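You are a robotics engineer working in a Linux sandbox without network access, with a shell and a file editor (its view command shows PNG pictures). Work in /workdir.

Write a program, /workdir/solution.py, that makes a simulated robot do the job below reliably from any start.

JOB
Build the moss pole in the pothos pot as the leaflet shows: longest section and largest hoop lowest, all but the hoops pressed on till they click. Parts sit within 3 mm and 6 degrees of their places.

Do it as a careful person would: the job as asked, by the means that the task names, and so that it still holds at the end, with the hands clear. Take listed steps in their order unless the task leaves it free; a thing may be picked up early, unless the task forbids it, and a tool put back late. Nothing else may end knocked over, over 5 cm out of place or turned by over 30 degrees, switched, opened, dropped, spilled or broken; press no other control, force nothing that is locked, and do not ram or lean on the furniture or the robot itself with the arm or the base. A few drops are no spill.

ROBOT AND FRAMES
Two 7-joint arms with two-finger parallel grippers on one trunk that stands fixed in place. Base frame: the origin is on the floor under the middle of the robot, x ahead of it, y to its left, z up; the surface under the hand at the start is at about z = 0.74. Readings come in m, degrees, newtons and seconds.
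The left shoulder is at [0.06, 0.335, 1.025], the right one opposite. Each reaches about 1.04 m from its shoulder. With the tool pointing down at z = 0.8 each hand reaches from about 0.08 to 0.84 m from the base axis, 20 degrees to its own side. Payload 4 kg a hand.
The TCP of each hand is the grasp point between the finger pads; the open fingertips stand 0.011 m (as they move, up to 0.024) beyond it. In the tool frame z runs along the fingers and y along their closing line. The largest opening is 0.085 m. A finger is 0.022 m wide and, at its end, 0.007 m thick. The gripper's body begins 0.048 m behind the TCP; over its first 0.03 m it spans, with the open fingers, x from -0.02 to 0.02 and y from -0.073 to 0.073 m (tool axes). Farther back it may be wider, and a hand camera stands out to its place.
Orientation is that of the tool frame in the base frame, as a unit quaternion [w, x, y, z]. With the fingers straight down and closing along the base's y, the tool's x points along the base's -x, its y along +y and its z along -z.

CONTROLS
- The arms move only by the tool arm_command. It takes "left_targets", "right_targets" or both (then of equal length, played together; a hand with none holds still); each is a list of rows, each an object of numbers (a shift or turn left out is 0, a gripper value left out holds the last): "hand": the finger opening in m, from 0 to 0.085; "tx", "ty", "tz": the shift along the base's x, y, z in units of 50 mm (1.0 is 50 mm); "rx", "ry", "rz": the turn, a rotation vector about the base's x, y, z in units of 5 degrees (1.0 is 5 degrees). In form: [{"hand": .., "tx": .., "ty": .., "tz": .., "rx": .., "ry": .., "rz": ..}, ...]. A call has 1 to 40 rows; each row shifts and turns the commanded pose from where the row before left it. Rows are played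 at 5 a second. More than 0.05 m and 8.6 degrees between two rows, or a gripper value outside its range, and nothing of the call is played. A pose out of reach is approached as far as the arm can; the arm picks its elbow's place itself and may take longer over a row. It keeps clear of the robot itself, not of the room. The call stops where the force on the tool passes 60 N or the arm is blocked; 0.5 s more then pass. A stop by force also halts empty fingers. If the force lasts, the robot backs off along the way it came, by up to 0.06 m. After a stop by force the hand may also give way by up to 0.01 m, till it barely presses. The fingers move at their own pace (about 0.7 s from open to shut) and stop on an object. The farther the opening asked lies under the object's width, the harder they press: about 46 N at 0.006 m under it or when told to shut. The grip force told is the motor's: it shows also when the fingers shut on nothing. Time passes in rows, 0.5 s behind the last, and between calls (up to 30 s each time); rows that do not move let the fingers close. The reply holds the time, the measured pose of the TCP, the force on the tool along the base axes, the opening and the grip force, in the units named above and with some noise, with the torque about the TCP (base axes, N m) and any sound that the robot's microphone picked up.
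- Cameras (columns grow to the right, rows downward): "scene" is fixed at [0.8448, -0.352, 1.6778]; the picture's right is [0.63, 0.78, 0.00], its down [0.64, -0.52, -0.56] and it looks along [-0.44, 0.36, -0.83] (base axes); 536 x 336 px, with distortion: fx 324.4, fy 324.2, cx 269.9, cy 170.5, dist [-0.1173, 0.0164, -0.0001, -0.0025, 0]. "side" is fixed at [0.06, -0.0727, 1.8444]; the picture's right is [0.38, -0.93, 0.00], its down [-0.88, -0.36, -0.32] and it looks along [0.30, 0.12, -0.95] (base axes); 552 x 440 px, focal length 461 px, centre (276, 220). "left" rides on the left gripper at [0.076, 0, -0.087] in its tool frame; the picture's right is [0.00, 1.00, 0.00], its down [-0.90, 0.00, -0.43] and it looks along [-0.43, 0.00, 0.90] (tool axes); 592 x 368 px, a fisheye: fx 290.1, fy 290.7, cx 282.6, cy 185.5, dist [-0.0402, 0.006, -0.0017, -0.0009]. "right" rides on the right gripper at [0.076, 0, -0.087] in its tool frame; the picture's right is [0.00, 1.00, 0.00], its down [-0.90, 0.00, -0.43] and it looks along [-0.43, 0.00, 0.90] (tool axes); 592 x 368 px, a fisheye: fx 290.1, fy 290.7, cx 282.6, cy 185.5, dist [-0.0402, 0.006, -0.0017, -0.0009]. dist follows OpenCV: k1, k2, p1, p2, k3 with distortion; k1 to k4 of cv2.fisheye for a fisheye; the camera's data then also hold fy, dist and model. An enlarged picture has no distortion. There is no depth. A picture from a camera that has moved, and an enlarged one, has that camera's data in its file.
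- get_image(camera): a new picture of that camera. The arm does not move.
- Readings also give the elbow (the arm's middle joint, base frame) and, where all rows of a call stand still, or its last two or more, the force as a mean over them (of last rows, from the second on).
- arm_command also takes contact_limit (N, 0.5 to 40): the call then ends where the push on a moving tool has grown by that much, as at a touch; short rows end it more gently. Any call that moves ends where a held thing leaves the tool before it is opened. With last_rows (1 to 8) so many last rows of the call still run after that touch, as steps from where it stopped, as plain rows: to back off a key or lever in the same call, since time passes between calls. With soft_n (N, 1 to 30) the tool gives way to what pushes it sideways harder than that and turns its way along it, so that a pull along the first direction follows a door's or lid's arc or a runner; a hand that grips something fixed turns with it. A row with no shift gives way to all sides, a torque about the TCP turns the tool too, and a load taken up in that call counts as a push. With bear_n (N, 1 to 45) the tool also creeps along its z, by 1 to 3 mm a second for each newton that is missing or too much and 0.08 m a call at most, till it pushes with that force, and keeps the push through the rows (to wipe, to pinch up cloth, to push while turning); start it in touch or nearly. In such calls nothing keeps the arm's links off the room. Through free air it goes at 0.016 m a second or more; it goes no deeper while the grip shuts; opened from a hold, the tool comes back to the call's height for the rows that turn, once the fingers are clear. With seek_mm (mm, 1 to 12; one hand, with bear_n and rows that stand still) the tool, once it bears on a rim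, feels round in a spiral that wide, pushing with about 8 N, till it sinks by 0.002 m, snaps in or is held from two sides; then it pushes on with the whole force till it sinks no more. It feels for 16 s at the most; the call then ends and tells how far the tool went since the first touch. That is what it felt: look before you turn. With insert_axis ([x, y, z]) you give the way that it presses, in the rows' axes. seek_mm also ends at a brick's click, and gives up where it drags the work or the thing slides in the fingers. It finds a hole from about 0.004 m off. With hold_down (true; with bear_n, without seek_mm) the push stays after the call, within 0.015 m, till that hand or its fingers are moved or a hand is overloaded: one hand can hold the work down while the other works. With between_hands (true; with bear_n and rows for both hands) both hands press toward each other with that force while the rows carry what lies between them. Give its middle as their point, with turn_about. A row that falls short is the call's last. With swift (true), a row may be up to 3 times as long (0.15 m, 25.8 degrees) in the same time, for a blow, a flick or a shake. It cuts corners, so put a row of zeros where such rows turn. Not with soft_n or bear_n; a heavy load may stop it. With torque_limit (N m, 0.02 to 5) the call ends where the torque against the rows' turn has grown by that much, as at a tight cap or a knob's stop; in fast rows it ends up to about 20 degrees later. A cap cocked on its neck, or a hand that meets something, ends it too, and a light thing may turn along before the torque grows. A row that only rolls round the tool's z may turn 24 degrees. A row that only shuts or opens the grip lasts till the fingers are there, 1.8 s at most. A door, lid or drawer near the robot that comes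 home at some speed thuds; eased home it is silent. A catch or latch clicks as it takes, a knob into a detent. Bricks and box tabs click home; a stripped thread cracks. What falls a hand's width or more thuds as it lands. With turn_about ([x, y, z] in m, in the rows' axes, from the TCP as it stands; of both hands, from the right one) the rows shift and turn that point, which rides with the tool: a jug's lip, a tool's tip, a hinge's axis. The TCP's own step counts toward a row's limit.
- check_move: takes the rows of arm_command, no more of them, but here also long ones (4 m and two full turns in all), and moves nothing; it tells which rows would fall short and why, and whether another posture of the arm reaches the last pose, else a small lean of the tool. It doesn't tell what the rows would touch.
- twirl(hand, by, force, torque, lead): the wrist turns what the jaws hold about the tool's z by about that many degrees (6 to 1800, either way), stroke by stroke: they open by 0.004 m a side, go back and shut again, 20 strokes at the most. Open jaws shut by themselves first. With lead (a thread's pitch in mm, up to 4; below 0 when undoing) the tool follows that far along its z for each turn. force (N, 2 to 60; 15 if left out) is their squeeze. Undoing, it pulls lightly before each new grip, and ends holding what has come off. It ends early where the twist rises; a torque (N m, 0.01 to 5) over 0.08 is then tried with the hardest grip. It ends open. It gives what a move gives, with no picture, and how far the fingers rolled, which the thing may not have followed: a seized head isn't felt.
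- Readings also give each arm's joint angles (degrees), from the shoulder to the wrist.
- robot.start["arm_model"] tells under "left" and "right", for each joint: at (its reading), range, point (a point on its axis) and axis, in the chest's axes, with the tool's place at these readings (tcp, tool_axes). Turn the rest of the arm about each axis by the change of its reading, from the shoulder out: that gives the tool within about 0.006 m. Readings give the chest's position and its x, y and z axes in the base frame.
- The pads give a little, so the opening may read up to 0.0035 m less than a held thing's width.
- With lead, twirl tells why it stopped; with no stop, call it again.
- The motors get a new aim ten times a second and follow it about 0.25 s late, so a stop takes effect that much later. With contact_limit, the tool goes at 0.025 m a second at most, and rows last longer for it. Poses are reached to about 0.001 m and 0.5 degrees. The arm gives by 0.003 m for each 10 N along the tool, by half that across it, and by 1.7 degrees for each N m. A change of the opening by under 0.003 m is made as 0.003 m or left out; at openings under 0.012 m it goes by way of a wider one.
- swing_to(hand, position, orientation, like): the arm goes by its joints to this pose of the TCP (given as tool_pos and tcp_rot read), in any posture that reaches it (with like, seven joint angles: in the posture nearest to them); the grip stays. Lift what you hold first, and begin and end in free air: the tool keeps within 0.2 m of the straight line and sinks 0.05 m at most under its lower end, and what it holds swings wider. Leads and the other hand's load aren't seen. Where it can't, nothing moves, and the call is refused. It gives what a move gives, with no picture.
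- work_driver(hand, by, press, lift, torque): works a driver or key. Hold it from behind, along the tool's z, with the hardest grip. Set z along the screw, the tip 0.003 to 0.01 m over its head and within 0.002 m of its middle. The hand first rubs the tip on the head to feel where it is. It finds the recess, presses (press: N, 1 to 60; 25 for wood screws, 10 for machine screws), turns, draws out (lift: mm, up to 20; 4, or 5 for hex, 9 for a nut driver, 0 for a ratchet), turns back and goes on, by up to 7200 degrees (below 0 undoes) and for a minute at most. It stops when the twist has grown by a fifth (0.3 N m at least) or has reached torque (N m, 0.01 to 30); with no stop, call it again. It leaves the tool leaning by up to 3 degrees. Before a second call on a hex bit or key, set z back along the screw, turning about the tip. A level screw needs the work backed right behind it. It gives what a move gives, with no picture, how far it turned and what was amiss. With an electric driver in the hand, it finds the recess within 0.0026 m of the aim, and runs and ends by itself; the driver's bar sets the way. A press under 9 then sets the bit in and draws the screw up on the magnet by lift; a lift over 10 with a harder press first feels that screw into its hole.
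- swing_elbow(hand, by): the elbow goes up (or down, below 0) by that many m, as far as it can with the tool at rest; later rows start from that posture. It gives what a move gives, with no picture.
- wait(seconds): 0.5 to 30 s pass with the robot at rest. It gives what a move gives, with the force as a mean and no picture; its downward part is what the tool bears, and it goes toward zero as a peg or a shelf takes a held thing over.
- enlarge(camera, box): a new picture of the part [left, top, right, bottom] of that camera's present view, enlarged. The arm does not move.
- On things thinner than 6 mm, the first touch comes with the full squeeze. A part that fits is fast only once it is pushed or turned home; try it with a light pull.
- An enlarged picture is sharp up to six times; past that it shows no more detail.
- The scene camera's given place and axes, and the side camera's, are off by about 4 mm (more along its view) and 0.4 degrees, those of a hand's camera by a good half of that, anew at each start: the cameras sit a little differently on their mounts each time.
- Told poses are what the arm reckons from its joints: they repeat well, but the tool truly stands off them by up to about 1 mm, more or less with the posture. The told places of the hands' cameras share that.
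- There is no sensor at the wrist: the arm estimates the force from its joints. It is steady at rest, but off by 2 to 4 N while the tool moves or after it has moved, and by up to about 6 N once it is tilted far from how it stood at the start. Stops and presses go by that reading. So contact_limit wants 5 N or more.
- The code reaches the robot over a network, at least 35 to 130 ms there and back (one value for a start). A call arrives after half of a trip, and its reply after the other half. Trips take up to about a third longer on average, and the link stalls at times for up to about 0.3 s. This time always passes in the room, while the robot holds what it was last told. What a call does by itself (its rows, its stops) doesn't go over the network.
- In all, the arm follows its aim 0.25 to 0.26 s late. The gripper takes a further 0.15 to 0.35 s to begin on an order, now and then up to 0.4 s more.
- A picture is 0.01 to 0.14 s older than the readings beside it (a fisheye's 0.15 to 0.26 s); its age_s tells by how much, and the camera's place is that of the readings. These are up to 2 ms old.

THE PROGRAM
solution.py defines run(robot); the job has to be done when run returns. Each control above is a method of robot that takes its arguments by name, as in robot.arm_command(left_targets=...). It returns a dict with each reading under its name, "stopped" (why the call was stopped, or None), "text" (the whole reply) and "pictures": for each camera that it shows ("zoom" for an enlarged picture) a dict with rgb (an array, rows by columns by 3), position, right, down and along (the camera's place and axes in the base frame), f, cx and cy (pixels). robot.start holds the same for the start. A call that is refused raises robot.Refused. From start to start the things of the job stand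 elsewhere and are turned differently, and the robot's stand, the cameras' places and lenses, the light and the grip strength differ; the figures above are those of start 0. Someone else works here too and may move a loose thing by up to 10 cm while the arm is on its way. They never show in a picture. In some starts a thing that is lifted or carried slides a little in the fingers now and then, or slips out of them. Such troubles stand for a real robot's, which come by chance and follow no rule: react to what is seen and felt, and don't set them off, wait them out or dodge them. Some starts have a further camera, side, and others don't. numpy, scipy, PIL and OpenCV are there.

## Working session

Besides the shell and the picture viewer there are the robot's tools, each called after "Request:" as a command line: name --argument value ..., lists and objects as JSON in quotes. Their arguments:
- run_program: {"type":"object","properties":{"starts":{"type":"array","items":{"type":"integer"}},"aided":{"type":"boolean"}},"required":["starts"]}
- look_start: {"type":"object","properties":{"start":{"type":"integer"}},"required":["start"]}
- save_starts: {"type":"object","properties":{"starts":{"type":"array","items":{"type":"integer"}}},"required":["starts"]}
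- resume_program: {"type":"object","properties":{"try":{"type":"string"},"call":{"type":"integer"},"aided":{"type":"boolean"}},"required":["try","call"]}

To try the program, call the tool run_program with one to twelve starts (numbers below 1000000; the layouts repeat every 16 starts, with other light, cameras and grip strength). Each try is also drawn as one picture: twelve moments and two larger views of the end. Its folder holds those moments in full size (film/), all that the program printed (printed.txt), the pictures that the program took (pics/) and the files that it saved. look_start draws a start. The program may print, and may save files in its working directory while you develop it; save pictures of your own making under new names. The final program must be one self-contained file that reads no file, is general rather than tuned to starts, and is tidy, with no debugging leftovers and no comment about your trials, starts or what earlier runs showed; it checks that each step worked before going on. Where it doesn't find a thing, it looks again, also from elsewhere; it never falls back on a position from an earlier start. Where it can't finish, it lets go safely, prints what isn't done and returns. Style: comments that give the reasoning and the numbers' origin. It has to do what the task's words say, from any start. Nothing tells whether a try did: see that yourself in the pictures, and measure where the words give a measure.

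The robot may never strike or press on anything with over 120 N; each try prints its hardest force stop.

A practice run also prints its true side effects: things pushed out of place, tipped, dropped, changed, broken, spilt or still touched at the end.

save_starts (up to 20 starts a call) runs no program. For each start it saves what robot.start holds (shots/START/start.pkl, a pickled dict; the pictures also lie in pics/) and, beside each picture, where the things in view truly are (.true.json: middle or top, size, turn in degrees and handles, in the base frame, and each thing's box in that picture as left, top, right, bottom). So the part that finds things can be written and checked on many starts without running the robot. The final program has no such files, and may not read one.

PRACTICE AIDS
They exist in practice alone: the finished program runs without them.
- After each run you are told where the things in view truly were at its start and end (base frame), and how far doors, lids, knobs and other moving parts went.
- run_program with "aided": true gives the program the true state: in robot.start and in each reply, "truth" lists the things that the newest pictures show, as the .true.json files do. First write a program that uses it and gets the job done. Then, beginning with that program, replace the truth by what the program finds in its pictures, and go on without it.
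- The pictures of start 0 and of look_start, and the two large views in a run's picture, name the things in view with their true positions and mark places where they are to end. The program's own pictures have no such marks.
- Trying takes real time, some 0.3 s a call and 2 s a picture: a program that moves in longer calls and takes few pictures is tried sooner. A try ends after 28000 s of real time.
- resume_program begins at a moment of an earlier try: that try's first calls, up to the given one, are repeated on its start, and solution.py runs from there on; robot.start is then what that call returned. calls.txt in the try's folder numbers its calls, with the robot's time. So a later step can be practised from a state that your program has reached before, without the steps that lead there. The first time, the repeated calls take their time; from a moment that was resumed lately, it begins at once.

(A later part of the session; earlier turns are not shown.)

```bash
cd /workdir; cat src/e_pic.py
```

```text
# ---------------------------------------------------------------- pictures and contour fits

def table_grey(images):
    """The colour in which a camera shows the grey table: the commonest pale tint."""
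    pixels = np.concatenate([cv2.blur(rgb, (5, 5))[20:220:4, 80:500:4].reshape(-1, 3)
                             for rgb in images]).astype(float)
    pixels = pixels[(pixels.min(1) > 50) & (pixels.max(1) < 250)]
    tints, tint = np.log(pixels[:, ::2] / pixels[:, 1:2]), np.zeros(2)
    for radius in (0.3, 0.2, 0.1, 0.05, 0.05):
        distance = np.linalg.norm(tints - tint, axis=1)
        near = distance <= max(radius, np.percentile(distance, 5))
        tint = np.median(tints[near], 0)
    return np.median(pixels[near], 0)


def tints(rgb):
    """Redness, yellowness and brightness of colours in which the table is (1, 1, 1)."""
    red, green, blue = np.moveaxis(rgb + np.float32(0.05), -1, 0)
    return np.log(red / green), np.log(green / blue), np.maximum(red, green) - np.float32(0.05)


def likeness(rgb):
    """How well colours fit each material, 0 to 1, in the order ANY, BLACK ... TEAL.

    Measured (redness, yellowness, brightness): black (0, 0, 0.35), coir (0.33, 0.37, 0.8),
    board (0.15, 0.26, 1.15), hoop (-0.4, 0.4, 0.8), lid (0.2, 1.3, 1.3), pot (-0.25, -0.05, 0.7).
    """
    red, yellow, bright = tints(rgb)
    plain = ramp(np.hypot(red, yellow), 0.24, 0.12)
    return np.stack([
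        np.ones_like(red),
        plain * ramp(bright, 0.78, 0.5),
        ramp(red, 0.2, 0.29) * ramp(yellow, 0.75, 0.55) * ramp(bright, 1.3, 1.05),
        ramp(red, 0.1, -0.15) * ramp(yellow - 0.3 * red, 0.08, 0.2) * ramp(yellow, 0.85, 0.6),
        plain * ramp(bright, 0.3, 0.6),
        ramp(yellow, 0.6, 0.95) * ramp(red, -0.05, 0.08) * ramp(red, 0.45, 0.33),
        ramp(red, -0.07, -0.18) * ramp(yellow, 0.12, 0.0)], -1)


class Picture:
    """A hand camera's view: its lens and pose, and what the hand covers.

    load is the solid that the hand holds and its pose in the tool frame; grey is the colour
    in which this camera shows the table.
    """

    def __init__(self, lens, camera, tool, opening, load, grey):
        self.lens, self.camera, self.tool = lens, camera, tool
        self.opening, self.load, self.grey = opening, load, np.float32(grey)
        self.focal = np.array([lens["f"], lens.get("fy", lens["f"])])
        self.centre = np.array([lens["cx"], lens["cy"]])
        self.size = np.array(lens["rgb"].shape[1::-1])
        self.fisheye = lens["dist"] if lens.get("model") == "fisheye" else None

    def in_hand(self):
        """The same picture with the tool frame for its world, to fit what the hand holds."""
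        return Picture(self.lens, self.tool.inverse() @ self.camera, Pose(np.zeros(3), np.eye(3)),
                       self.opening, None, self.grey)

    def pixels(self, points):
        local = self.camera.inner(points)
        if self.fisheye is None:
            return local[..., :2] / np.maximum(local[..., 2:], 1e-4) * self.focal + self.centre
        off_axis = np.linalg.norm(local[..., :2], axis=-1, keepdims=True) + 1e-9
        a = np.arctan2(off_axis, local[..., 2:])
        a = a * np.polyval([*self.fisheye[::-1], 1], a * a)
        return local[..., :2] / off_axis * a * self.focal + self.centre

    def shows(self, points):
        pixels = self.pixels(points)
        seen = ((pixels > 3) & (pixels < self.size - 4)).all(1)
        if self.fisheye is not None:    # the lens's circle ends at about 300 px
            seen &= np.linalg.norm(pixels - self.centre, axis=1) < 280
        if self.opening is not None:
            seen[seen] = ~hand_hides(self.tool.inner(self.camera.p), self.tool.inner(points[seen]),
                                     self.opening, self.load)
        return seen

    def sample(self, pixels, blur):
        """The blurred colours at a table of pixels, as shares of the table's grey."""
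        margin = 3 * blur + 2
        low = np.clip(pixels.min((0, 1)) - margin, 0, self.size - 2).astype(int)
        high = np.maximum(pixels.max((0, 1)) + margin, low + 2).astype(int)
        patch = np.float32(self.lens["rgb"][low[1]:high[1], low[0]:high[0]])
        return cv2.remap(cv2.GaussianBlur(patch, (0, 0), blur + 0.1), np.float32(pixels - low), None,
                         cv2.INTER_LINEAR, borderMode=cv2.BORDER_REPLICATE) / self.grey


def hand_hides(eye, points, opening, load):
    """Which points the fingers or their load cover; all in the tool frame."""
    if not len(points):
        return np.zeros(0, bool)
    boxes = np.vstack([finger_boxes(opening), WRIST_BOXES[:1]])
    rays = (points - eye)[:, None] + 1e-9
    first, second = (boxes[:, :3] - MM - eye) / rays, (boxes[:, 3:6] + MM - eye) / rays
    enter, leave = np.minimum(first, second).max(2), np.maximum(first, second).min(2)
    hidden = ((enter < leave) & (enter < 1) & (leave > 0)).any(1)
    if load is not None:
        solid, grip = load
        hidden |= solid.hides(grip.inner(eye), grip.inner(points))
    return hidden


class OpenPads:
    """Edges of the fully open finger pads as the hand's own camera sees them (tool frame).

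    They stand in for a solid in a fit, which tells how the camera sits on its mount.
    """
    height = radius = 0.04

    @staticmethod
    def contour(eye, spacing):
        half, tip = FULL_OPENING / 2 / MM, tip_reach(FULL_OPENING) / MM
        lines = MM * np.array([[[-11, half, tip - 30], [-11, half, tip - 5]],
                               [[-7, half, tip - 0.3], [7, half, tip - 0.3]],
                               [[9.8, half + 1.5, tip - 1], [9.8, half + 5.5, tip - 1]]])
        lines = np.concatenate([lines, lines * [1, -1, 1]])
        points = np.linspace(lines[:, 0], lines[:, 1], 10).reshape(-1, 3)
        along = np.tile(unit(lines[:, 1] - lines[:, 0]), (10, 1))
        across = unit(np.cross(along, points - eye))
        middle = np.sign(points[:, 1:2]) * EY * (half + 4) * MM + UP * (tip - 19) * MM
        across *= np.sign(((points - middle) * across).sum(1, keepdims=True))
        return points, along, across, np.full(len(points), BLACK), np.full(len(points), ANY)


Edges = namedtuple("Edges", "slope place strength noise outline")
Fit = namedtuple("Fit", "pose support count")


def edges_near(solid, pose, picture, search):
    """For each visible contour point, the picture's three best edges within search of it.

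    slope tells how the point moves across the edge for a shift and a turn of the solid.
    """
    middle = pose.along(solid.height / 2)
    pixel = np.linalg.norm(middle - picture.camera.p) / picture.focal[0]
    points, along, across, behind, ahead = solid.contour(pose.inner(picture.camera.p),
                                                         max(2 * MM, 3 * pixel))
    seen = picture.shows(pose.outer(points))
    if seen.sum() < 5:
        return None
    points, behind, ahead = pose.outer(points[seen]), behind[seen], ahead[seen]
    along, across = along[seen] @ pose.R.T, across[seen] @ pose.R.T

    step = max(search / 14, 0.6 * pixel)
    aside = int(np.ceil(max(0.8 * MM, 1.6 * pixel) / step))    # where a face's colour is read
    reach = int(np.ceil(search / step)) + aside + 1
    offsets = np.arange(-reach, reach + 1) * step
    at = picture.pixels(points)
    run = (picture.pixels(points + across * MM) - at) / MM
    sideways = (picture.pixels(points + along * MM) - at) / MM * 2 * step
    line = at[:, None] + run[:, None] * offsets[:, None]
    strips = np.concatenate([line + k * sideways[:, None] for k in (-1, 0, 1)])
    strips = np.split(picture.sample(strips, 0.8 * step / pixel), 3)
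    colour = sum(strips) / 3
    change = np.linalg.norm(np.gradient(colour, axis=1), axis=2)
    crossing = np.linalg.norm(strips[2] - strips[0], axis=2) / 4

    # An edge counts for its contrast against the local brightness, if it runs the right way
    # and has the right colours at its sides.
    like, rows = likeness(colour), np.arange(len(points))
    inner = slice(aside, -aside)
    strength = (change / (colour.mean(2) + 0.15) * max(1, 1.5 * pixel / step))[:, inner] ** 2
    strength = strength / (strength + 0.06 ** 2)
    strength *= (change ** 2 / (change ** 2 + 2 * crossing ** 2 + 1e-9))[:, inner]
    before, after = like[:, :-2 * aside], like[:, 2 * aside:]
    strength *= (0.25 + 0.75 * before[rows, :, behind]) * (0.25 + 0.75 * after[rows, :, ahead])
    outline = (behind == ANY) | (ahead == ANY)
    beyond = np.where((behind == ANY)[:, None], before[rows, :, ahead], after[rows, :, behind])
    strength *= 1 - 0.4 * beyond * (outline & (behind + ahead != WHITE))[:, None]
    left, top, right = (change[:, aside + k:len(offsets) - aside + k] for k in (-1, 0, 1))
    strength *= (top > left) & (top >= right)
    place = offsets[inner] + step * (right - left) / (2 * np.maximum(2 * top - left - right, 1e-6))
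    best = np.argsort(-strength, axis=1)[:, :3]
    return Edges(np.hstack([across, np.cross(points - middle, across) @ pose.R[:, :2]]),
                 np.take_along_axis(place, best, 1), np.take_along_axis(strength, best, 1),
                 np.full(len(points), np.hypot(0.35 * MM, 0.55 * pixel)), outline)


def agreement(edges, moves, slack):
    """For trial moves of the solid: the weight of each edge, and how far off it then lies."""
    miss = edges.place - (moves @ edges.slope.T)[..., None]
    return edges.strength * np.exp(-0.5 * miss ** 2 / (edges.noise ** 2 + slack ** 2)[:, None]), miss


def fit(solid, guess, pictures, search, shift=0.03, tilt=30.0):
    """Fit the solid's contour to the pictures.

    search is how far off the guess may be; shift (one value, or one for each axis) and tilt
    say how far the guess is trusted. support is the share of the outline that lies on
    edges, count the number of contour points in view.
    """
    rng = np.random.default_rng(0)
    pose = guess
    size = max(solid.radius, solid.height / 2)
    spread = np.r_[np.broadcast_to(shift, 3), np.radians([tilt, tilt])]
    for passed, search in enumerate((search, max(search / 2, 2 * MM), 2 * MM)):
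        found = [e for e in (edges_near(solid, pose, p, search) for p in pictures) if e]
        if not found:
            return Fit(guess, 0.0, 0)
        edges = Edges(*(np.concatenate(column) for column in zip(*found)))
        strayed = np.r_[pose.along(solid.height / 2) - guess.along(solid.height / 2),
                        np.cross(guess.z, pose.z) @ pose.R[:, :2]]
        # Neighbouring points err alike, so a picture counts as some 30 measurements.
        worth = min(1.0, 30 * len(found) / len(edges.noise))

        def merit(moves, slack):
            return (worth * agreement(edges, moves, slack)[0].max(2).sum(1)
                    - 0.5 * np.square((strayed + moves) / spread).sum(1))

        moves = np.zeros((1, 5))
        if passed == 0:
            scale = np.minimum(spread, search / 2 / np.array([1, 1, 1, size, size]))
            trials = rng.normal(size=(300, 5)) * scale
            moves = np.vstack([moves, trials[np.argsort(-merit(trials, search / 5))[:6]]])
        for slack in search * np.repeat([0.25, 0.12, 0.05, 0] if passed < 2 else [0.1, 0], 3):
            weight, miss = agreement(edges, moves, slack)
            weight *= weight / (weight.sum(2, keepdims=True) + 1e-9)
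            weight *= worth / (edges.noise ** 2 + slack ** 2)[:, None]
            stiffness = (edges.slope.T * weight.sum(2)[:, None]) @ edges.slope + np.diag(spread ** -2)
            pull = (weight * miss).sum(2) @ edges.slope - (strayed + moves) / spread ** 2
            moves = moves + np.linalg.solve(stiffness, pull[..., None])[..., 0]
        move = moves[np.argmax(merit(moves, 0))]
        R = pose.R @ Rotation.from_rotvec([*move[3:], 0]).as_matrix()
        pose = Pose(pose.along(solid.height / 2) + move[:3] - R[:, 2] * solid.height / 2, R)
    on_edge = agreement(edges, move[None], 0.3 * MM)[0][0].max(1)[edges.outline]
    return Fit(pose, on_edge.sum() / (len(on_edge) + 10), len(edges.noise))


def find(solid, guess, pictures, usual, upright=False):
    """Fit a solid that may be 2 cm and, unless it stands upright, 30 degrees off the guess.
    Returns its pose, or None if nothing like it shows."""
    rng, tilt = np.random.default_rng(0), 0.5 if upright else 30.0
    best = fit(solid, guess, pictures, 8 * MM, tilt=tilt)
    for tries in range(40):
        if best.support > usual * (0.9 - tries / 100):
            break
        R = Rotation.from_rotvec(rng.normal(size=3) * tilt / 2, degrees=True).as_matrix() @ guess.R
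        middle = guess.along(solid.height / 2) + rng.normal(size=3) * 0.01
        trial = fit(solid, Pose(middle - R[:, 2] * solid.height / 2, R), pictures, 10 * MM, tilt=tilt)
        best = max(best, trial, key=lambda result: result.support)
    return best.pose if best.support > 0.55 * usual else None


def along_spokes(solid, pose, pictures):
    """A hoop's pose, turned so that its x runs along its two spokes."""
    ways = np.arange(0.0, 180, 2)
    radii = np.linspace(0.022, solid.ring[0] - 6 * MM, 8)
    points = pose.outer(heading(ways)[:, None] * np.r_[radii, -radii][:, None] + UP * solid.ring[1])
    green = sum(likeness(picture.sample(picture.pixels(points), 1.5))[..., GREEN].mean(1)
                for picture in pictures)
    green = ndimage.gaussian_filter1d(green, 1.5, mode="wrap")
    return Pose(pose.p, pose.R @ turn(UP, ways[green.argmax()]))
```

```bash
cd /workdir; cat src/f_survey.py src/g_room.py
```

```text
# ---------------------------------------------------------------- the table from above

class Grid:
    """Square cells over the table: rows run along x, columns along y."""

    def __init__(self, low, high, cell):
        self.low, self.cell = np.array(low, float), cell
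        self.shape = tuple(np.round((np.array(high) - low) / cell).astype(int) + 1)

    def places(self, cells, z):
        xy = self.low + np.asarray(cells) * self.cell
        return np.concatenate([xy, np.broadcast_to(z, xy.shape[:-1])[..., None]], -1)

    def all_places(self, z):
        return self.places(np.moveaxis(np.indices(self.shape), 0, -1), z)

    def at(self, layer, points):
        cells = np.clip((points[..., :2] - self.low) / self.cell + 0.5, 0, np.array(self.shape) - 1)
        return layer[cells[..., 0].astype(int), cells[..., 1].astype(int)]


class Plan:
    """A picture laid flat on the table. Laid on any higher level it is the same, only shrunk
    towards the spot under the camera."""

    def __init__(self, picture):
        self.eye = picture.camera.p
        reach = (self.eye[2] - TABLE_Z) * np.array([1.0, 1.15])    # to 45 and 49 degrees
        self.grid = Grid(self.eye[:2] - reach, self.eye[:2] + reach, 2 * MM)
        places = self.grid.all_places(TABLE_Z)
        self.rgb = picture.sample(picture.pixels(places), 0.5)
        coarse = places[::4, ::4]
        seen = picture.shows(coarse.reshape(-1, 3)).reshape(coarse.shape[:2])
        self.seen = cv2.resize(cv2.erode(np.float32(seen), None), self.grid.shape[::-1])

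    def on(self, grid, z, layer):
        """A layer of this plan, laid on a grid at height z."""
        stretch = (self.eye[2] - TABLE_Z) / (self.eye[2] - z)
        start = (self.eye[:2] + (grid.low - self.eye[:2]) * stretch - self.grid.low) / self.grid.cell
        k = stretch * grid.cell / self.grid.cell
        return cv2.warpAffine(layer, np.array([[k, 0, start[1]], [0, k, start[0]]]),
                              grid.shape[::-1], flags=cv2.INTER_LINEAR | cv2.WARP_INVERSE_MAP)


def mean_layers(plans, layers_of, grid, levels):
    """At each level, the mean of what layers_of makes of the plans' colours, where seen."""
    sums = None
    for plan in plans:
        layers = np.float32(np.dstack([layers_of(plan.rgb) * plan.seen[..., None], plan.seen]))
        if sums is None:
            sums = np.zeros((len(levels), *grid.shape, layers.shape[2]), np.float32)
        for total, z in zip(sums, levels):
            total += plan.on(grid, z, layers)
    sums /= sums[..., -1:] + 0.2
    return sums[..., :-1]


def leaf_green(rgb):
    red, yellow, _ = tints(rgb)
    return (ramp(red, -0.02, -0.1) * ramp(yellow, 0.05, 0.2))[..., None]


def part_colours(rgb):
    """The likeness to each material, 0 to 255. The cup is as grey as the table, but its rim
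    is a thin bright line."""
    like = likeness(rgb)
    rim = cv2.morphologyEx(rgb[..., 2], cv2.MORPH_TOPHAT, np.ones((5, 5)))
    like[..., WHITE] *= 0.4 + 0.6 * ramp(rim, 0.02, 0.15)
    return like * 255


def surface_points(plans, ground):
    """Points on what stands on the table: the places where the plans of one camera agree.

    Levels are swept upwards. Plain surfaces give no points, but their edges and prints do.
    Plans taken along one line agree on a stripe along it at any level, so the agreement has
    to hold both between the survey's rows and between its columns.
    """
    eyes = np.array([plan.eye for plan in plans])
    grid = Grid((0.16, eyes[:, 1].min() - 0.22), (0.88, eyes[:, 1].max() + 0.26), 2.5 * MM)
    table, layers = cv2.erode(np.float32(ground.table), np.ones((5, 5))), []
    for plan in plans:
        seen = plan.seen * ground.at(table, plan.grid.all_places(0.0))
        detail = np.sqrt(plan.rgb)
        detail -= cv2.GaussianBlur(detail, (0, 0), 3)
        energy = cv2.GaussianBlur(np.square(detail).sum(2), (0, 0), 2)
        layers.append(np.dstack([detail * (seen / np.sqrt(energy + 0.015 ** 2))[..., None], seen]))
    lines = [np.argmax(np.abs(eyes[:, k, None] - eyes[:, k]) < 0.03, axis=1) for k in (0, 1)]
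    top = eyes[:, 2].min()
    # Even steps of parallax, 6 mm of height at the table.
    levels = top - 1 / np.arange(1 / (top - TABLE_Z + 8 * MM), 1 / (top - 0.93), 0.028)
    match = np.ones((len(levels), *grid.shape), np.float32)
    for i, z in enumerate(levels):
        laid = [plan.on(grid, z, layer) for plan, layer in zip(plans, layers)]
        all_pairs = sum(laid) ** 2
        for line in lines:
            pairs = all_pairs - sum(sum(laid[j] for j in np.flatnonzero(line == k)) ** 2
                                    for k in set(line))
            pairs = cv2.GaussianBlur(pairs, (0, 0), 1.3)
            products = pairs[..., 0] + pairs[..., 1] + pairs[..., 2]
            match[i] = np.minimum(match[i], products / (pairs[..., 3] + 5))
    middle = match[1:-1]
    level, row, column = np.nonzero((middle > 0.3) & (middle > match[:-2]) & (middle >= match[2:]))
    points = grid.places(np.column_stack([row, column]), levels[level + 1])
    # A line of sight meets one surface only: keep what wins it in most of the plans. The
    # ground is favoured, since parallel edges on it also match each other at false heights.
    raised = points[:, 2] > BOARD_Z + 10 * MM
    score = middle[level, row, column] * np.where(raised, 1, 1.5)
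    votes, voters = np.zeros((2, len(points)))
    for plan in plans:
        stretch = (plan.eye[2] - TABLE_Z) / (plan.eye[2] - points[:, 2:])
        cell = plan.grid.at(np.arange(plan.seen.size).reshape(plan.seen.shape),
                            plan.eye + (points - plan.eye) * stretch)
        best = np.zeros(plan.seen.size, np.float32)
        np.maximum.at(best, cell, score)
        best = cv2.dilate(best.reshape(plan.seen.shape), None).ravel()
        seen = plan.seen.ravel()[cell] > 0.5
        voters += seen
        votes += seen & (score > 0.75 * best[cell])
    points = points[raised & (votes > 0.7 * voters)]
    return points[cKDTree(points).query_ball_point(points, 8 * MM, return_length=True) >= 10]


def leaf_points(plans, pot):
    """The pothos's leaves. They are too glossy to match by print, so each patch is put at the
    level where the plans agree best on what is leaf green."""
    grid = Grid(pot.p[:2] - 0.17, pot.p[:2] + 0.17, 3 * MM)
    plans = sorted(plans, key=lambda plan: np.linalg.norm(plan.eye[:2] - pot.p[:2]))[:12]
    levels = np.arange(0.835, 0.90, 4 * MM)
    leafy = mean_layers(plans, leaf_green, grid, levels)[..., 0]
    crisp = (ndimage.gaussian_filter(leafy ** 3, (0, 4, 4))
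             / (ndimage.gaussian_filter(leafy, (0, 4, 4)) + 0.02))
    best = crisp.argmax(0)
    leaves = ndimage.binary_opening(np.take_along_axis(leafy, best[None], 0)[0] > 0.5, np.ones((4, 4)))
    return grid.all_places(levels[best])[ndimage.binary_dilation(leaves)]


def leaflet_points(points):
    """The whole leaflet, from points on its lower part. It is 0.42 m wide and rises by
    0.265 m while it leans back by 0.19 m."""
    lean = np.array([0.19, 0.265])
    points = points[(points[:, 0] > 0.55) & (np.abs(points[:, 1]) < 0.42)]
    on_it, back = points[:0], EX
    for way in heading(np.arange(-20.0, 21)):
        foot = points @ way - (points[:, 2] - TABLE_Z) * lean[0] / lean[1]
        counts, bins = np.histogram(foot, np.arange(0.5, 0.9, 4 * MM))
        near = np.abs(foot - bins[np.convolve(counts, [1, 1, 1], "same").argmax()] - 2 * MM) < 6 * MM
        if near.sum() > len(on_it):
            on_it, back, distance = points[near], way, np.median(foot[near])
    if len(on_it) < 200:
        return points[:0]
    across = np.cross(UP, back)
    up, side = np.mgrid[0:1:41j, -0.22:0.22:56j].reshape(2, -1, 1)
    middle = np.mean(np.percentile(on_it @ across, [3, 97]))
    return back * (distance + up * lean[0]) + UP * (TABLE_Z + up * lean[1]) + across * (middle + side)


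class Ground(Grid):
    """The table itself: its front edge, the foot of the wall, the boards, and how each level
    above it is coloured."""
    LEVELS = np.arange(0.743, 0.87, 6 * MM)

    def __init__(self, plans):
        super().__init__((0.13, -0.75), (0.91, 0.81), 3 * MM)
        red, yellow, bright = tints(mean_layers(plans, np.asarray, self, [TABLE_Z + 3 * MM])[0])
        # The table is brighter than the floor before it; the wall's foot is a dark line.
        self.front = self._line(np.roll(bright, -3, 0) - np.roll(bright, 3, 0), 0,
                                np.arange(0.15, 0.45, 2 * MM), np.arange(-0.4, 0.6, 0.01))
        self.wall = self._line(np.minimum(np.roll(bright, -6, 1), np.roll(bright, 6, 1)) - bright,
                               -90, np.arange(0.42, 0.72, 2 * MM), np.arange(0.35, 0.85, 0.01))
        places = self.all_places(TABLE_Z)
        self.table = (places @ self.front[0] > self.front[1]) & (places @ self.wall[0] < self.wall[1])
        wood = self.table & (np.abs(red - 0.15) < 0.08) & (np.abs(yellow - 0.28) < 0.14) & (bright > 0.7)
        wood = cv2.morphologyEx(np.uint8(wood), cv2.MORPH_OPEN, np.ones((5, 5)))
        board = np.zeros(self.shape, np.uint8)
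        for outline in cv2.findContours(wood, cv2.RETR_EXTERNAL, cv2.CHAIN_APPROX_SIMPLE)[0]:
            if cv2.contourArea(outline) * self.cell ** 2 > 0.02:
                cv2.fillConvexPoly(board, np.int32(cv2.boxPoints(cv2.minAreaRect(outline)).round()), 1)
        self.near_board = cv2.dilate(board, None) > 0
        self.to_edge = self.cell * (ndimage.distance_transform_edt(board & self.table)
                                    + ndimage.distance_transform_edt(~self.near_board & self.table))
        self.colours = np.moveaxis(mean_layers(plans, part_colours, self, self.LEVELS), -1, 1
                                   ).astype(np.uint8, order="C")

    def _line(self, layer, facing, distances, stretch):
        """The strongest straight line in a layer, as its normal and its distance."""
        lines = []
        for way in facing + np.arange(-8.0, 8.1):
            points = heading(way) * distances[:, None, None] + heading(way + 90) * stretch[:, None]
            strength = np.percentile(self.at(layer, points), 35, axis=1)
            lines.append((strength.max(), way, distances[strength.argmax()]))
        _, way, distance = max(lines)
        return heading(way), distance

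    def likely_poses(self, solid, tilts, count):
        """Poses in which the solid, lying on the table, has its colours inside its outline
        and others outside it; the best first."""
        margin = int(max(solid.radius, solid.height / 2) * 1.3 / self.cell) + 3
        rows, columns = np.array(self.shape) - 2 * margin
        best, attitude, poses = np.zeros((rows, columns), np.float32), np.zeros((rows, columns), int), []
        for tilt in tilts:
            for towards in np.linspace(0, 360, int(23 * np.sin(np.radians(tilt))) + 1, False):
                R = axes(leaning(tilt, towards))
                lowest = (solid.skin @ R.T)[:, 2].min()
                pose = Pose((BOARD_Z - 3 * MM - lowest) * UP - R[:, 2] * [1, 1, 0] * solid.height / 2, R)
                points, _, across, behind, ahead = solid.contour(pose.inner(UP * 3), 8 * MM)
                keep = np.flatnonzero((behind == ANY) | (ahead == ANY) | (solid is CUP))
                keep = keep[::len(keep) // 50 + 1]
                outward = (across * np.where(ahead == ANY, 1, -1)[:, None])[keep]
                colour = np.maximum(behind, ahead)[keep]
                if tilt == 0:    # a standing section shows only its black end
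                    colour[colour == COIR] = BLACK
                score = np.zeros(best.shape, np.int16)
                for offset, count_it in ((-2 * MM, np.add), (6 * MM, np.subtract)):
                    probes = pose.outer(points[keep] + outward * offset)
                    cells = np.round(probes[:, :2] / self.cell).astype(int) + margin
                    levels = np.abs(probes[:, 2:] - self.LEVELS).argmin(1)
                    for (i, j), level, c in zip(cells, levels, colour):
                        count_it(score, self.colours[level, c, i:i + rows, j:j + columns], out=score)
                score = score / np.float32(255 * len(keep))
                attitude[score > best] = len(poses)
                best = np.maximum(best, score)
                poses.append(pose)
        best *= cv2.dilate(np.uint8(self.table), np.ones((9, 9)))[margin:-margin, margin:-margin]
        peaks = np.argwhere((best == cv2.dilate(best, np.ones((7, 7)))) & (best > 0.05))
        peaks = peaks[np.argsort(-best[tuple(peaks.T)])[:count]]
        return [poses[attitude[tuple(peak)]].shifted(self.places(peak + margin, 0.0)) for peak in peaks]


def clutter_points(plans, ground, things):
    """All that stands about besides the things of the job, filled in down to its base."""
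    points = np.concatenate([surface_points(plans[hand], ground) for hand in HANDS])
    points = points[ground.at(ground.table, points)]
    leaflet = leaflet_points(points)
    pot = things[POTHOS.name][1]
    skins = np.concatenate([pose.outer(solid.skin) for solid, pose in things.values()])
    points = points[(cKDTree(skins[:, :2]).query(points[:, :2])[0] > 7 * MM)
                    & ((np.linalg.norm((points - pot.p)[:, :2], axis=1) > 0.135) | (points[:, 2] < 0.81))]
    # False matches come as specks and thin stripes; a real thing is somewhere 15 mm wide.
    cells = tuple(np.round((points[:, :2] - ground.low) / ground.cell).astype(int).T)
    covered = np.zeros(ground.shape, bool)
    covered[cells] = True
    covered |= ndimage.binary_closing(covered, np.ones((3, 3)))
    real = ndimage.binary_propagation(ndimage.binary_erosion(covered, np.ones((5, 5))),
                                      mask=ndimage.binary_dilation(covered, iterations=2))
    points = points[real[cells]]
    leaves = leaf_points(plans["left"] + plans["right"], pot)
    stalks = leaves[np.linalg.norm((leaves - pot.p)[:, :2], axis=1) < 0.07]
    found = [leaflet, leaves]
    for tops, base in ((points, BOARD_Z), (stalks, pot.p[2] + POT.height)):
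        columns = (thinned(tops, 4 * MM)[:, None] - np.arange(0, 0.2, 8 * MM)[:, None] * UP)
        found.append(columns[columns[..., 2] > base])
    return thinned(np.concatenate(found), 4 * MM)


def best_views(pictures, solid, pose, count=5):
    """The pictures that show the solid best: whole, and from near."""
    skin = solid.span(pose)
    return sorted(pictures, key=lambda picture: -picture.shows(skin).mean()
                  / np.linalg.norm(picture.camera.p - pose.p))[:count]


def spot_all(ground, pictures, wanted, last_seen):
    """Find the wanted parts in a survey: {name: Fit}. One place holds only one part."""
    fits = []
    for part in wanted:
        before = [last_seen[part.name][1]] if part.name in last_seen else []
        for guess in before + ground.likely_poses(part.solid, part.tilts, 6):
            views = best_views(pictures, part.solid, guess)
            fits.append((part, fit(part.solid, guess, views, 10 * MM,
                                   tilt=0.3 if part.solid is POT else 20)))
    found, taken = {}, []
    for part, result in sorted(fits, key=lambda item: -item[1].support / item[0].support):
        middle = result.pose.along(part.solid.height / 2)
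        if (part.name not in found and result.support > 0.45 * part.support
                and all(np.linalg.norm(middle - other) > 0.025 for other in taken)):
            found[part.name] = result
            taken.append(middle)
    return found



# ---------------------------------------------------------------- what is in the way

CORNERS = np.array(list(itertools.product((0, 3), (1, 4), (2, 5))))


class Room:
    """The table, the wall on its right, the things of the job and all else that stands about."""
    TALL = 1.02    # what lies beyond the survey counts as standing as tall as the leaflet

    def __init__(self):
        self.things = {}                  # name: (solid, pose)
        self.clutter = np.zeros((0, 3))
        self.ground = None
        self.surveyed = 0.92              # how far from the robot's axis the survey is trusted
        self.wall = (-EY, 0.46)           # till it is seen: just beyond the right shoulder's sweep

    def floor(self, points):
        """The height of table or board under the points; before the survey, that of the leaves."""
        if self.ground is None:
            return np.where(points[:, 0] < 0.8, 0.9, np.inf)
        near = np.where(self.ground.at(self.ground.near_board, points), BOARD_Z, TABLE_Z)
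        return np.where(np.hypot(points[:, 0], points[:, 1]) < self.surveyed, near, self.TALL)

    def points(self, without=None, cell=4 * MM):
        skins = [pose.outer(solid.skin) for name, (solid, pose) in self.things.items()
                 if name != without]
        return thinned(np.concatenate([self.clutter, *skins]), cell)

    def hand_gap(self, tool, opening, points, load=None):
        """The least clearance of the hand and its load, up to 3 cm. The pads may come 4 mm
        nearer to the table than to other things, since flat parts are taken close above it."""
        boxes = np.vstack([finger_boxes(opening), WRIST_BOXES])
        local = tool.inner(points)
        near = ((local > [-0.085, -0.105, -0.39]) & (local < [0.13, 0.105, 0.055])).all(1)
        inset = boxes[:, :6] + boxes[:, 6:] * [1, 1, 1, -1, -1, -1]
        corners = tool.outer(inset[:, CORNERS].reshape(-1, 3))
        rounding = np.repeat(boxes[:, 6], len(CORNERS))
        gaps = [0.03, box_distance(local[near], boxes),
                (corners[:, 2] - rounding - self.floor(corners) + 4 * MM * (rounding == 0)).min(),
                (self.wall[1] - corners @ self.wall[0] - rounding).min()]
        if load is not None:
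            solid, grip = load
            held = tool @ grip
            skin = held.outer(solid.skin[::7])
            gaps += [solid.distance(held.inner(points)).min(initial=1),
                     (skin[:, 2] - self.floor(skin)).min(),
                     (self.wall[1] - skin @ self.wall[0]).min()]
        return min(gaps)
```

```bash
cd /workdir; cat src/h_hands.py
```

```text
# ---------------------------------------------------------------- moving and looking

TOUCH = 8.0    # N; the force reading is off by up to 4 N while the tool moves


class Hands:
    """Both arms: their readings, moves that keep clear of the room, and their cameras."""
    REST = {"left": Pose([0.32, 0.50, 1.12], axes(-UP, heading(25))),
            "right": Pose([0.35, -0.33, 1.12], axes(-UP, EX))}

    def __init__(self, robot, room):
        self.robot, self.room, self.state = robot, room, robot.start
        self.arms = {hand: Arm(hand, self.state["chest position"]) for hand in HANDS}
        self.lens = {hand: self.state["pictures"][hand] for hand in HANDS}
        self.grey = {hand: table_grey([self.lens[hand]["rgb"]]) for hand in HANDS}
        self.mount_error = {hand: np.zeros(3) for hand in HANDS}
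        self.load = {hand: None for hand in HANDS}
        self.bodies = {hand: self._rest_of_robot(hand) for hand in HANDS}
        self.clicks = 0
        self.rng = np.random.default_rng(0)

    def call(self, control, **arguments):
        try:
            reply = getattr(self.robot, control)(**arguments)
        except self.robot.Refused as refusal:
            raise Setback("%s was refused: %s" % (control, refusal)) from None
        if "left_tool_pos" in reply:
            self.state = reply
        self.clicks += str(reply.get("heard", "")).count("snap")
        return reply

    def tool(self, hand):
        w, x, y, z = self.state[hand + "_tcp_rot"]
        return Pose(self.state[hand + "_tool_pos"], Rotation.from_quat([x, y, z, w]).as_matrix())

    def joints(self, hand):
        return np.array(self.state[hand + "_joint angles"], float)

    def opening(self, hand):
        return min(self.state[hand + "_width"], FULL_OPENING)

    def force(self, hand):
        return np.array(self.state[hand + "_force"], float)

    # ---- clearance

    def _rest_of_robot(self, hand, other_joints=None):
        """Centre lines of the other arm (at rest, unless its joints are given), of the two
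        pedestals and of the camera mast."""
        other = other_hand(hand)
        arm = self.arms[other]
        tool, elbow, wrist = arm.forward(arm.posture(self.REST[other]) if other_joints is None
                                         else other_joints)
        own = self.arms[hand].shoulder
        lines = [(arm.shoulder, elbow), (elbow, wrist), (wrist, tool.p),
                 (tool.outer([0, -0.03, -0.06]), tool.outer([0, 0.03, -0.06])),
                 (tool.outer([0, 0, -0.12]), tool.outer([0.05, 0, -0.12])),
                 (arm.shoulder, arm.shoulder - UP * 0.3), (own, own - UP * 0.3),
                 (UP * 0.75, UP * 1.6)]
        return np.concatenate([np.linspace(a, b, int(np.linalg.norm(b - a) / 0.04) + 2)
                               for a, b in lines])

    def arm_gap(self, hand, joints, points, body=None):
        """The clearance of the arm's links from the room and from the rest of the robot,
        less 15 mm: the arm picks its elbow's place itself."""
        tool, elbow, wrist = self.arms[hand].forward(joints)
        body = self.bodies[hand] if body is None else body
        normal, distance = self.room.wall
        links = min(distance - normal @ elbow, elbow[2] - 1.0,
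                    segment_distance(points[points[:, 2] > wrist[2] - 0.15], elbow, wrist)
                    .min(initial=1),
                    segment_distance(body, elbow, wrist).min() - Arm.RADIUS) - Arm.RADIUS
        boxes = np.vstack([finger_boxes(FULL_OPENING), WRIST_BOXES])
        return min(links, box_distance(tool.inner(body), boxes) - Arm.RADIUS) - 0.015

    def ease(self, hand, path, points, opening, load=None, gap=0.012):
        """How easily the hand passes through these poses: 1 with the wanted gap all round
        and 20 degrees to spare at each joint, 0 or less if it touches or cannot reach."""
        arm, least, before = self.arms[hand], 1.0, None
        for tool in path:
            joints = arm.posture(tool)
            if joints is None or (before is not None and np.abs(joints - before).max() > 45):
                return 0.0
            before = joints
            least = min(least, arm.spare(joints) / 20,
                        self.room.hand_gap(tool, opening, points, load) / gap)
            if least <= 0:
                return 0.0
        return min(least, self.arm_gap(hand, before, points) / gap)

    # ---- moves

    def glide(self, hand, goal, step=0.025, opening=None, **options):
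        """Go straight, by step for each row. Returns why the move was stopped, or None."""
        tool = self.tool(hand)
        shift = goal.p - tool.p
        twist = Rotation.from_matrix(goal.R @ tool.R.T).as_rotvec(degrees=True)
        count = int(np.clip(max(np.linalg.norm(shift) / step, np.linalg.norm(twist) / 5), 0, 39)) + 1
        row = dict(zip(("tx", "ty", "tz", "rx", "ry", "rz"),
                       (np.r_[shift / 0.05, twist / 5] / count).tolist()))
        if opening is not None:
            row["hand"] = float(opening)
        return self.call("arm_command", **{hand + "_targets": [row] * count}, **options)["stopped"]

    def settle(self, hand, goal):
        """Go straight, feeling for what may be in the way, and make up for the millimetre
        that the arm's friction leaves over."""
        start = self.tool(hand)
        for _ in range(4):
            stopped = self.glide(hand, goal, contact_limit=TOUCH + 2)
            miss = np.linalg.norm(self.tool(hand).p - goal.p)
            if stopped or miss > 4 * MM:
                self.glide(hand, start, 0.01)
                raise Setback("the %s hand met something" % hand)
            if miss < 0.3 * MM:
                return

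    def set_opening(self, hand, opening):
        self.call("arm_command", **{hand + "_targets": [{"hand": float(opening)}]})

    def _route(self, hand, goal):
        """Joint postures that lead to the goal's, with clear straight lines between them."""
        arm, start = self.arms[hand], self.joints(hand)
        points = self.room.points(cell=8 * MM)
        body = self._rest_of_robot(hand, self.joints(other_hand(hand)))

        def clearance(joints):
            tool = arm.forward(joints)[0]
            return tool, min(self.room.hand_gap(tool, self.opening(hand), points, self.load[hand]),
                             self.arm_gap(hand, joints, points, body))

        ends = [clearance(start), clearance(goal)]

        def is_clear(stops, gap_wanted):
            path = np.concatenate([np.linspace(a, b, int(np.abs(b - a).max() / 2.5) + 2)[1:]
                                   for a, b in zip(stops, stops[1:])])
            for joints in self.rng.permutation(path):
                tool, gap = clearance(joints)
                # Close to an end that has less room than wanted, less will do.
                least = min(gap_wanted, *(g - 4 * MM + 0.1 * np.linalg.norm(tool.p - end.p)
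                                          for end, g in ends))
                if gap < least or tool.z[2] > 0.3:
                    return False
            return True

        def length(stops):
            return np.linalg.norm(np.diff(stops, axis=0) * [3, 4, 2, 3, 1, 2, 1], axis=1).sum()

        def lifted(end, by):
            """Above an end of the way, and drawn in towards the shoulder to stay in reach."""
            inwards = (arm.shoulder - end.p) * [1, 1, 0]
            postures = (arm.posture(end.shifted(UP * by + inwards * share)) for share in (0, 0.1, 0.2))
            return [joints for joints in postures if joints is not None][:1]

        def detours(vias, scatter):
            shares = np.sort(self.rng.random((250, vias, 1)), axis=1)
            noise = self.rng.normal(size=(250, vias, 7)) * scatter * [1, 1, 0, 1, 1, 1, 1]
            middles = np.clip(start + shares * (goal - start) + noise, arm.LOW + 6, arm.HIGH - 6)
            return sorted(([start, *middle, goal] for middle in middles), key=length)

        routes = [[start, goal]] + [[start, *lifted(ends[0][0], by), *lifted(ends[1][0], by), goal]
                                    for by in (0.05, 0.12, 0.2)]
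        for gap_wanted in (0.03, 0.015):
            wider = (detours(*kind) for kind in ((1, 15), (2, 15), (1, 35), (2, 35), (3, 25)))
            for stops in itertools.chain(routes, itertools.chain.from_iterable(wider)):
                if is_clear(stops, gap_wanted):
                    return stops
        raise Setback("no clear way for the %s arm" % hand)

    def travel(self, hand, goal):
        """Swing to a pose in free air, in legs short enough to stay on the checked route."""
        arm = self.arms[hand]
        posture = arm.posture(goal)
        if posture is None:
            raise Setback("out of the %s arm's reach" % hand)
        if np.abs(posture - self.joints(hand)).max() < 0.5:
            return
        stops = self._route(hand, posture)
        for a, b in zip(stops, stops[1:]):
            legs = int(np.abs((b - a) / [45, 35, 60, 45, 70, 45, 100]).max()) + 1
            ends = np.linspace(a, b, legs + 1)
            for start, end in zip(ends, ends[1:]):
                stopped = self._swing(hand, start, end)
                if stopped:
                    raise Setback("the %s arm was %s" % (hand, stopped))

    def _swing(self, hand, start, end):
        """One leg. If the arm's own planner declines it, short straight moves follow it."""
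        arm = self.arms[hand]
        pose = arm.forward(end)[0]
        x, y, z, w = Rotation.from_matrix(pose.R).as_quat().tolist()
        try:
            return self.call("swing_to", hand=hand, position=pose.p.tolist(),
                             orientation=[w, x, y, z], like=end.tolist())["stopped"]
        except Setback:
            for joints in np.linspace(start, end, 5)[1:]:
                pose = arm.forward(joints)[0]
                stopped = self.glide(hand, pose)
                if stopped or np.linalg.norm(self.tool(hand).p - pose.p) > 0.01:
                    return stopped or "held back by its own limits"
        return None

    def rest(self, hand):
        self.travel(hand, self.REST[hand])

    # ---- pictures

    def view(self, hand, tool):
        """What the hand's camera would have in view with the tool at that pose."""
        camera = tool @ Pose(CAMERA_AT + self.mount_error[hand], CAMERA_AXES)
        return Picture(self.lens[hand], camera, tool, self.opening(hand), self.load[hand], self.grey[hand])

    def photo(self, hand, subject=None):
        """The whole view, or one enlarged to hold the subject's points."""
        self.call("wait", seconds=0.5)    # the arm lags 0.25 s and a picture is as old again
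        view = self.view(hand, self.tool(hand))
        if subject is None:
            lens = self.call("get_image", camera=hand)["pictures"][hand]
        else:
            pixels = np.clip(view.pixels(subject), 0, view.size)
            middle = (pixels.min(0) + pixels.max(0)) / 2
            half = np.clip(np.ptp(pixels, axis=0).max() * 0.55 + 14, 50, 180)
            box = np.r_[np.maximum(middle - half, 0), np.minimum(middle + half, view.size)]
            lens = self.call("enlarge", camera=hand, box=box.astype(int).tolist())["pictures"]["zoom"]
        return self.develop(hand, lens, view)

    def develop(self, hand, lens, view):
        """A camera's picture, corrected for its colour cast and its seat on the mount."""
        camera = Pose(lens["position"] + view.tool.R @ self.mount_error[hand],
                      np.column_stack([lens["right"], lens["down"], lens["along"]]))
        return Picture(lens, camera, view.tool, view.opening, view.load, self.grey[hand])

    def calibrate(self, hand, views, pad_views):
        """Take the camera's grey from views of the table, and its seat from the open pads."""
        self.grey[hand] = table_grey([view.lens["rgb"] for view in views])
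        pads = [self.develop(hand, view.lens, view).in_hand() for view in pad_views]
        for view in pads:
            view.opening = None    # the fingers are the subject here, not in the way
        self.mount_error[hand] -= fit(OpenPads, pads[0].tool, pads, 6 * MM, 4 * MM, 0.01).pose.p

    def vantages(self, hand, R, name, solid, pose, nearest):
        """How well (0 to 1) the solid shows to a tool with these axes, and up to three poses
        that show it from different sides. With equal axes, the camera's errors shift all
        views alike."""
        points = self.room.points(cell=6 * MM)
        blockers = cKDTree(self.room.points(without=name))
        middle, options = pose.along(solid.height * 0.7), []
        for distance, right, up in itertools.product(
                nearest + np.array([0, 0.05, 0.11]), (-0.55, -0.28, 0, 0.28, 0.55), (-0.1, 0.15, 0.4)):
            way = unit(R @ CAMERA_AXES @ [right, -up, 1])
            eye = middle - way * distance
            tool = Pose(eye - R @ CAMERA_AT, R)
            if way[2] > -0.25:    # spigots and sockets show only from above
                continue
            if self.ease(hand, [tool], points, self.opening(hand), self.load[hand], 0.03) < 0.5:
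                continue
            marks = pose.outer(solid.contour(pose.inner(eye), 0.01)[0][::2])
            rays = marks[:, None] + unit(eye - marks)[:, None] * np.arange(0.012, 0.15, 5 * MM)[:, None]
            blocked = (blockers.query(rays, distance_upper_bound=4 * MM)[0] < 1).any(1)
            options.append(((self.view(hand, tool).shows(marks) & ~blocked).mean(), distance, way, tool))
        chosen, shown = [], 0.0

        def news(option):
            """What a view adds to the chosen ones; it is wholly new from 25 degrees aside."""
            return option[0] * min([25] + [angle(option[2], other[2]) for other in chosen]) / 25

        while options and len(chosen) < 3:
            best = max(options, key=lambda option: news(option) / np.sqrt(option[1]))
            if news(best) < 0.1:
                break
            shown += news(best) / 3
            chosen.append(best)
        return shown, [option[3] for option in chosen]


def other_hand(hand):
    return HANDS[1 - HANDS.index(hand)]


def tool_for_camera(place, along, outward):
    """The tool pose that puts the camera at a place, looking along a direction, with the top
    of its picture outward."""
    camera = Pose(place, axes(along, np.cross(along, outward)))
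    return camera @ Pose(CAMERA_AT, CAMERA_AXES).inverse()
```

```bash
cd /workdir; cat src/i_plan.py
```

```text
# ---------------------------------------------------------------- choosing grasps

PAD_HALF = 0.011     # half a finger's width
PAD_OVER = 0.012     # how far the fingertips pass the point where they cross a part's axis
APPROACH = 0.06      # the straight way in to a part, and out with it
HOVER = 0.035        # a part's foot waits this far above the pole's top

Pick = namedtuple("Pick", "merit hand grip hold way_out")


def hold_for(grip, lean, side, roll):
    """The tool's pose in the part's frame. It leans from the axis towards the heading roll
    and closes across it; side is 1 with the camera towards the part's top, else -1."""
    z, a = -leaning(lean, roll), np.radians(lean)
    height = grip.low + PAD_OVER * abs(np.cos(a)) + PAD_HALF * np.sin(a)
    return Pose(UP * height + z * (PAD_OVER - tip_reach(grip.width)),
                axes(z, side * leaning(lean - 90, roll)))


def way(tool, direction, first, last):
    """Poses along a straight move, so close together that no leaf passes between them."""
    return [tool.shifted(direction * distance)
            for distance in np.linspace(first, last, int(abs(last - first) / 0.021) + 2)]


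class Planner:
    """Finds ways to take one part and bring it to its seat on the pole.

    whim is the weight of chance in the choices; raised after a setback, it keeps the same
    failing choice from coming up again and again.
    """

    def __init__(self, hands, part, seat, pole_top, whim):
        self.hands, self.room, self.part, self.seat = hands, hands.room, part, seat
        self.rise = pole_top + HOVER - seat.p[2]
        self.points = self.room.points(without=part.name)
        self.chance = lambda: whim * hands.rng.random()
        self.settings = {}

    def _around(self, place):
        return self.points[np.linalg.norm((self.points - place)[:, :2], axis=1) < 0.36]

    def in_sight(self, grip, hold):
        """Whether the hand's camera sees half the outline of the part so held. With less,
        its tilt in the fingers cannot be told."""
        points, _, _, behind, ahead = self.part.solid.contour(hold.outer(CAMERA_AT), 3 * MM)
        outline = hold.inner(points[(behind == ANY) | (ahead == ANY)])
        return hand_hides(CAMERA_AT, outline, grip.width, None).mean() < 0.5

    def ease_on_pole(self, hand, grip, seated):
        """How easily the hand comes down to its pose at the seat, and opens there."""
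        points = self._around(self.seat.p)
        return self.hands.ease(hand, way(seated, UP, self.part.short, self.rise + 0.02),
                               points[points[:, 2] > seated.p[2] - 0.15], grip.width + grip.slack,
                               gap=0.015)

    def setting(self, hand, grip, hold):
        """The easiest way to lower the part so held onto the pole: (ease, tool at the seat)."""
        arm, best = self.hands.arms[hand], (0.0, 0.0, None)
        for yaw in np.arange(0, 360, 15) if self.in_sight(grip, hold) else []:
            tool = Pose(self.seat.p, turn(UP, yaw)) @ hold
            ease = self.ease_on_pole(hand, grip, tool)
            if ease > 0:
                spare = arm.spare(arm.posture(tool.shifted(UP * self.part.short)))
                best = max(best, (ease * (1 + spare / 300 - self.chance() / 4), ease, tool),
                           key=lambda option: option[0])
        return best[1:]

    def _grasps(self, pose):
        """All grasps worth trying on the part as it lies, the most liked first."""
        part, grasps = self.part, []
        # A hand that reaches across the body crowds the other arm and the pole.
        across = {"left": -pose.p[1], "right": pose.p[1]}
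        liking = {hand: -2.5 * max(across[hand], 0) - self.chance() for hand in HANDS}
        for (rank, grip), side in itertools.product(enumerate(part.grips), (1, -1)):
            for lean, roll in itertools.product(grip.leans, np.arange(0, 360, 15)):
                hold = hold_for(grip, lean, side, roll)
                R = pose.R @ hold.R
                off_spokes = abs(np.sin(np.radians(roll))) if part.solid.ring is not None else 0
                if R[2, 2] > -0.4 or abs(R[2, 1]) > 0.55 or off_spokes > 0.55:
                    continue
                # Best are level jaws, and a camera that sees the part from its side.
                sight = angle(hold.outer(CAMERA_AT) - UP * grip.low, UP)
                fondness = (0.5 * ramp(sight, 10, 35) - 0.15 * rank - abs(R[2, 1])
                            - 0.3 * off_spokes - lean / 300 - self.chance())
                grasps += [(Pick(fondness + liking[hand], hand, grip, hold, None), (hand, rank, lean, side))
                           for hand in HANDS]
        return sorted(grasps, key=lambda grasp: -grasp[0].merit)

    def _exit(self, hand, tool, hold, width, points):
        """The straight way out with the part: upwards if that is clear, else slantwise.
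        What touches the part from below or beside does not count."""
        pose = tool @ hold.inverse()
        solid = self.part.solid
        touching = (solid.distance(pose.inner(points)) < 8 * MM) & (
            points[:, 2] < solid.span(pose)[:, 2].max())
        best = (0.0, None)
        for direction in (UP, -tool.z, *(leaning(45, towards) for towards in range(0, 360, 45))):
            ease = self.hands.ease(hand, way(tool, direction, 0.02, APPROACH + 0.02),
                                   points[~touching], width, (solid, hold.inverse()), 8 * MM)
            best = max(best, (ease, direction), key=lambda option: option[0])
            if ease > 0.5:
                break
        return best

    def pick(self, pose, onto_pole=True, enough=np.inf):
        """The best grasp on the part at a pose, if need be one that also sets it on; or None.
        Each stage that is not wholly easy lowers a grasp's merit."""
        points, best = self._around(pose.p), None
        for (merit, hand, grip, hold, _), kind in self._grasps(pose):
            if best and best.merit > min(enough, merit):
                break
            if onto_pole and self.settings.get(kind, 1) < 0.3:
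                continue
            tool = pose @ hold
            eases = [self.hands.ease(hand, way(tool, -tool.z, 0, APPROACH), points,
                                     grip.width + grip.slack, gap=0.01)]
            if onto_pole and eases[0] > 0.25:
                if kind not in self.settings:
                    self.settings[kind] = self.setting(hand, grip, hold)[0]
                eases.append(self.settings[kind])
            if min(eases) <= 0.25 or (best and merit + np.log(eases).sum() < best.merit):
                continue
            ease, way_out = self._exit(hand, tool, hold, grip.width, points)
            eases += [ease, self.hands.ease(hand, [tool], points, grip.width, gap=6 * MM)]
            if min(eases) > 0.25 and (not best or merit + np.log(eases).sum() > best.merit):
                best = Pick(merit + np.log(eases).sum(), hand, grip, hold, way_out)
        return best

    def parking(self, hand, grip, hold):
        """The tool pose that lays the part so held on flat, free ground, turned so that it
        can be taken from there onto the pole; or None."""
        ground, solid, rng = self.room.ground, self.part.solid, self.hands.rng
        resting = [Pose(np.zeros(3), axes(leaning(self.part.tilts[0], 0)) @ turn(UP, roll))
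                   for roll in range(0, 360, 5)]
        resting = min(resting, key=lambda pose: (pose @ hold).z[2])
        skin = resting.outer(solid.skin)
        resting = resting.shifted(-np.r_[resting.along(solid.height / 2)[:2], skin[:, 2].min()])
        size = np.linalg.norm(resting.outer(solid.skin)[:, :2], axis=1).max()

        places = ground.all_places(0.0)[::6, ::6].reshape(-1, 3)
        places[:, 2] = self.room.floor(places)
        free = cKDTree(self.points[:, :2]).query(places[:, :2])[0] - size
        # Well back from the table's edge, since a round part may roll.
        fit_to_use = ((ground.at(ground.to_edge, places) > size * 0.8) & (free > 0.015)
                      & (places @ ground.front[0] > ground.front[1] + size + 0.04)
                      & (places[:, 2] <= BOARD_Z))
        rank = (np.minimum(free, 0.07) - 0.15 * np.linalg.norm(places - self.seat.p, axis=1)
                + 0.01 * rng.random(len(places)))
        best, tried = (-np.inf, None), 0
        for place in places[fit_to_use][np.argsort(-rank[fit_to_use])][::3]:
            for yaw in rng.permutation(np.arange(0, 360, 30))[:6]:
                pose = Pose(place, turn(UP, yaw)) @ resting
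                tool = pose @ hold
                path = way(tool, -tool.z, APPROACH, 0) + way(tool, UP, 0.02, APPROACH)
                if self.hands.ease(hand, path, self._around(place), grip.width + grip.slack, gap=0.01) < 0.5:
                    continue
                onward = self.pick(pose, enough=-0.3)
                best = max(best, (onward.merit if onward else -9, tool), key=lambda option: option[0])
                tried += 1
                if best[0] > -0.3 or tried > 60 or (tried > 20 and best[0] > -1.5):
                    return best[1]
        return best[1]

    def pressing(self, pose):
        """The hand and the tool pose that put the fingertips on the part's top; or None.
        A leaning tool presses with the lower edge of its tips."""
        hands, part, options = self.hands, self.part, []
        points = self.points[self.points[:, 2] > pose.p[2] - 0.05]
        for hand, lean, yaw in itertools.product(HANDS, (0, 10, -10, 18, -18, 26, -26), range(0, 360, 30)):
            R = axes(-leaning(lean, yaw), leaning(lean + 90, yaw))
            edge = [np.sign(lean) * (PAD_HALF - MM), 0, tip_reach(part.press)]
            tool = Pose(pose.along(part.fitted.height) - R @ edge, R)
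            ease = hands.ease(hand, way(tool, UP, -5 * MM, 0.05), points, part.press)
            if ease > 0.25:
                effort = np.abs(hands.arms[hand].posture(tool) - hands.joints(hand)).max()
                options.append((ease - abs(lean) / 60 - effort / 1000 - self.chance() / 4, hand, tool))
        return max(options, key=lambda option: option[0])[1:] if options else None
```

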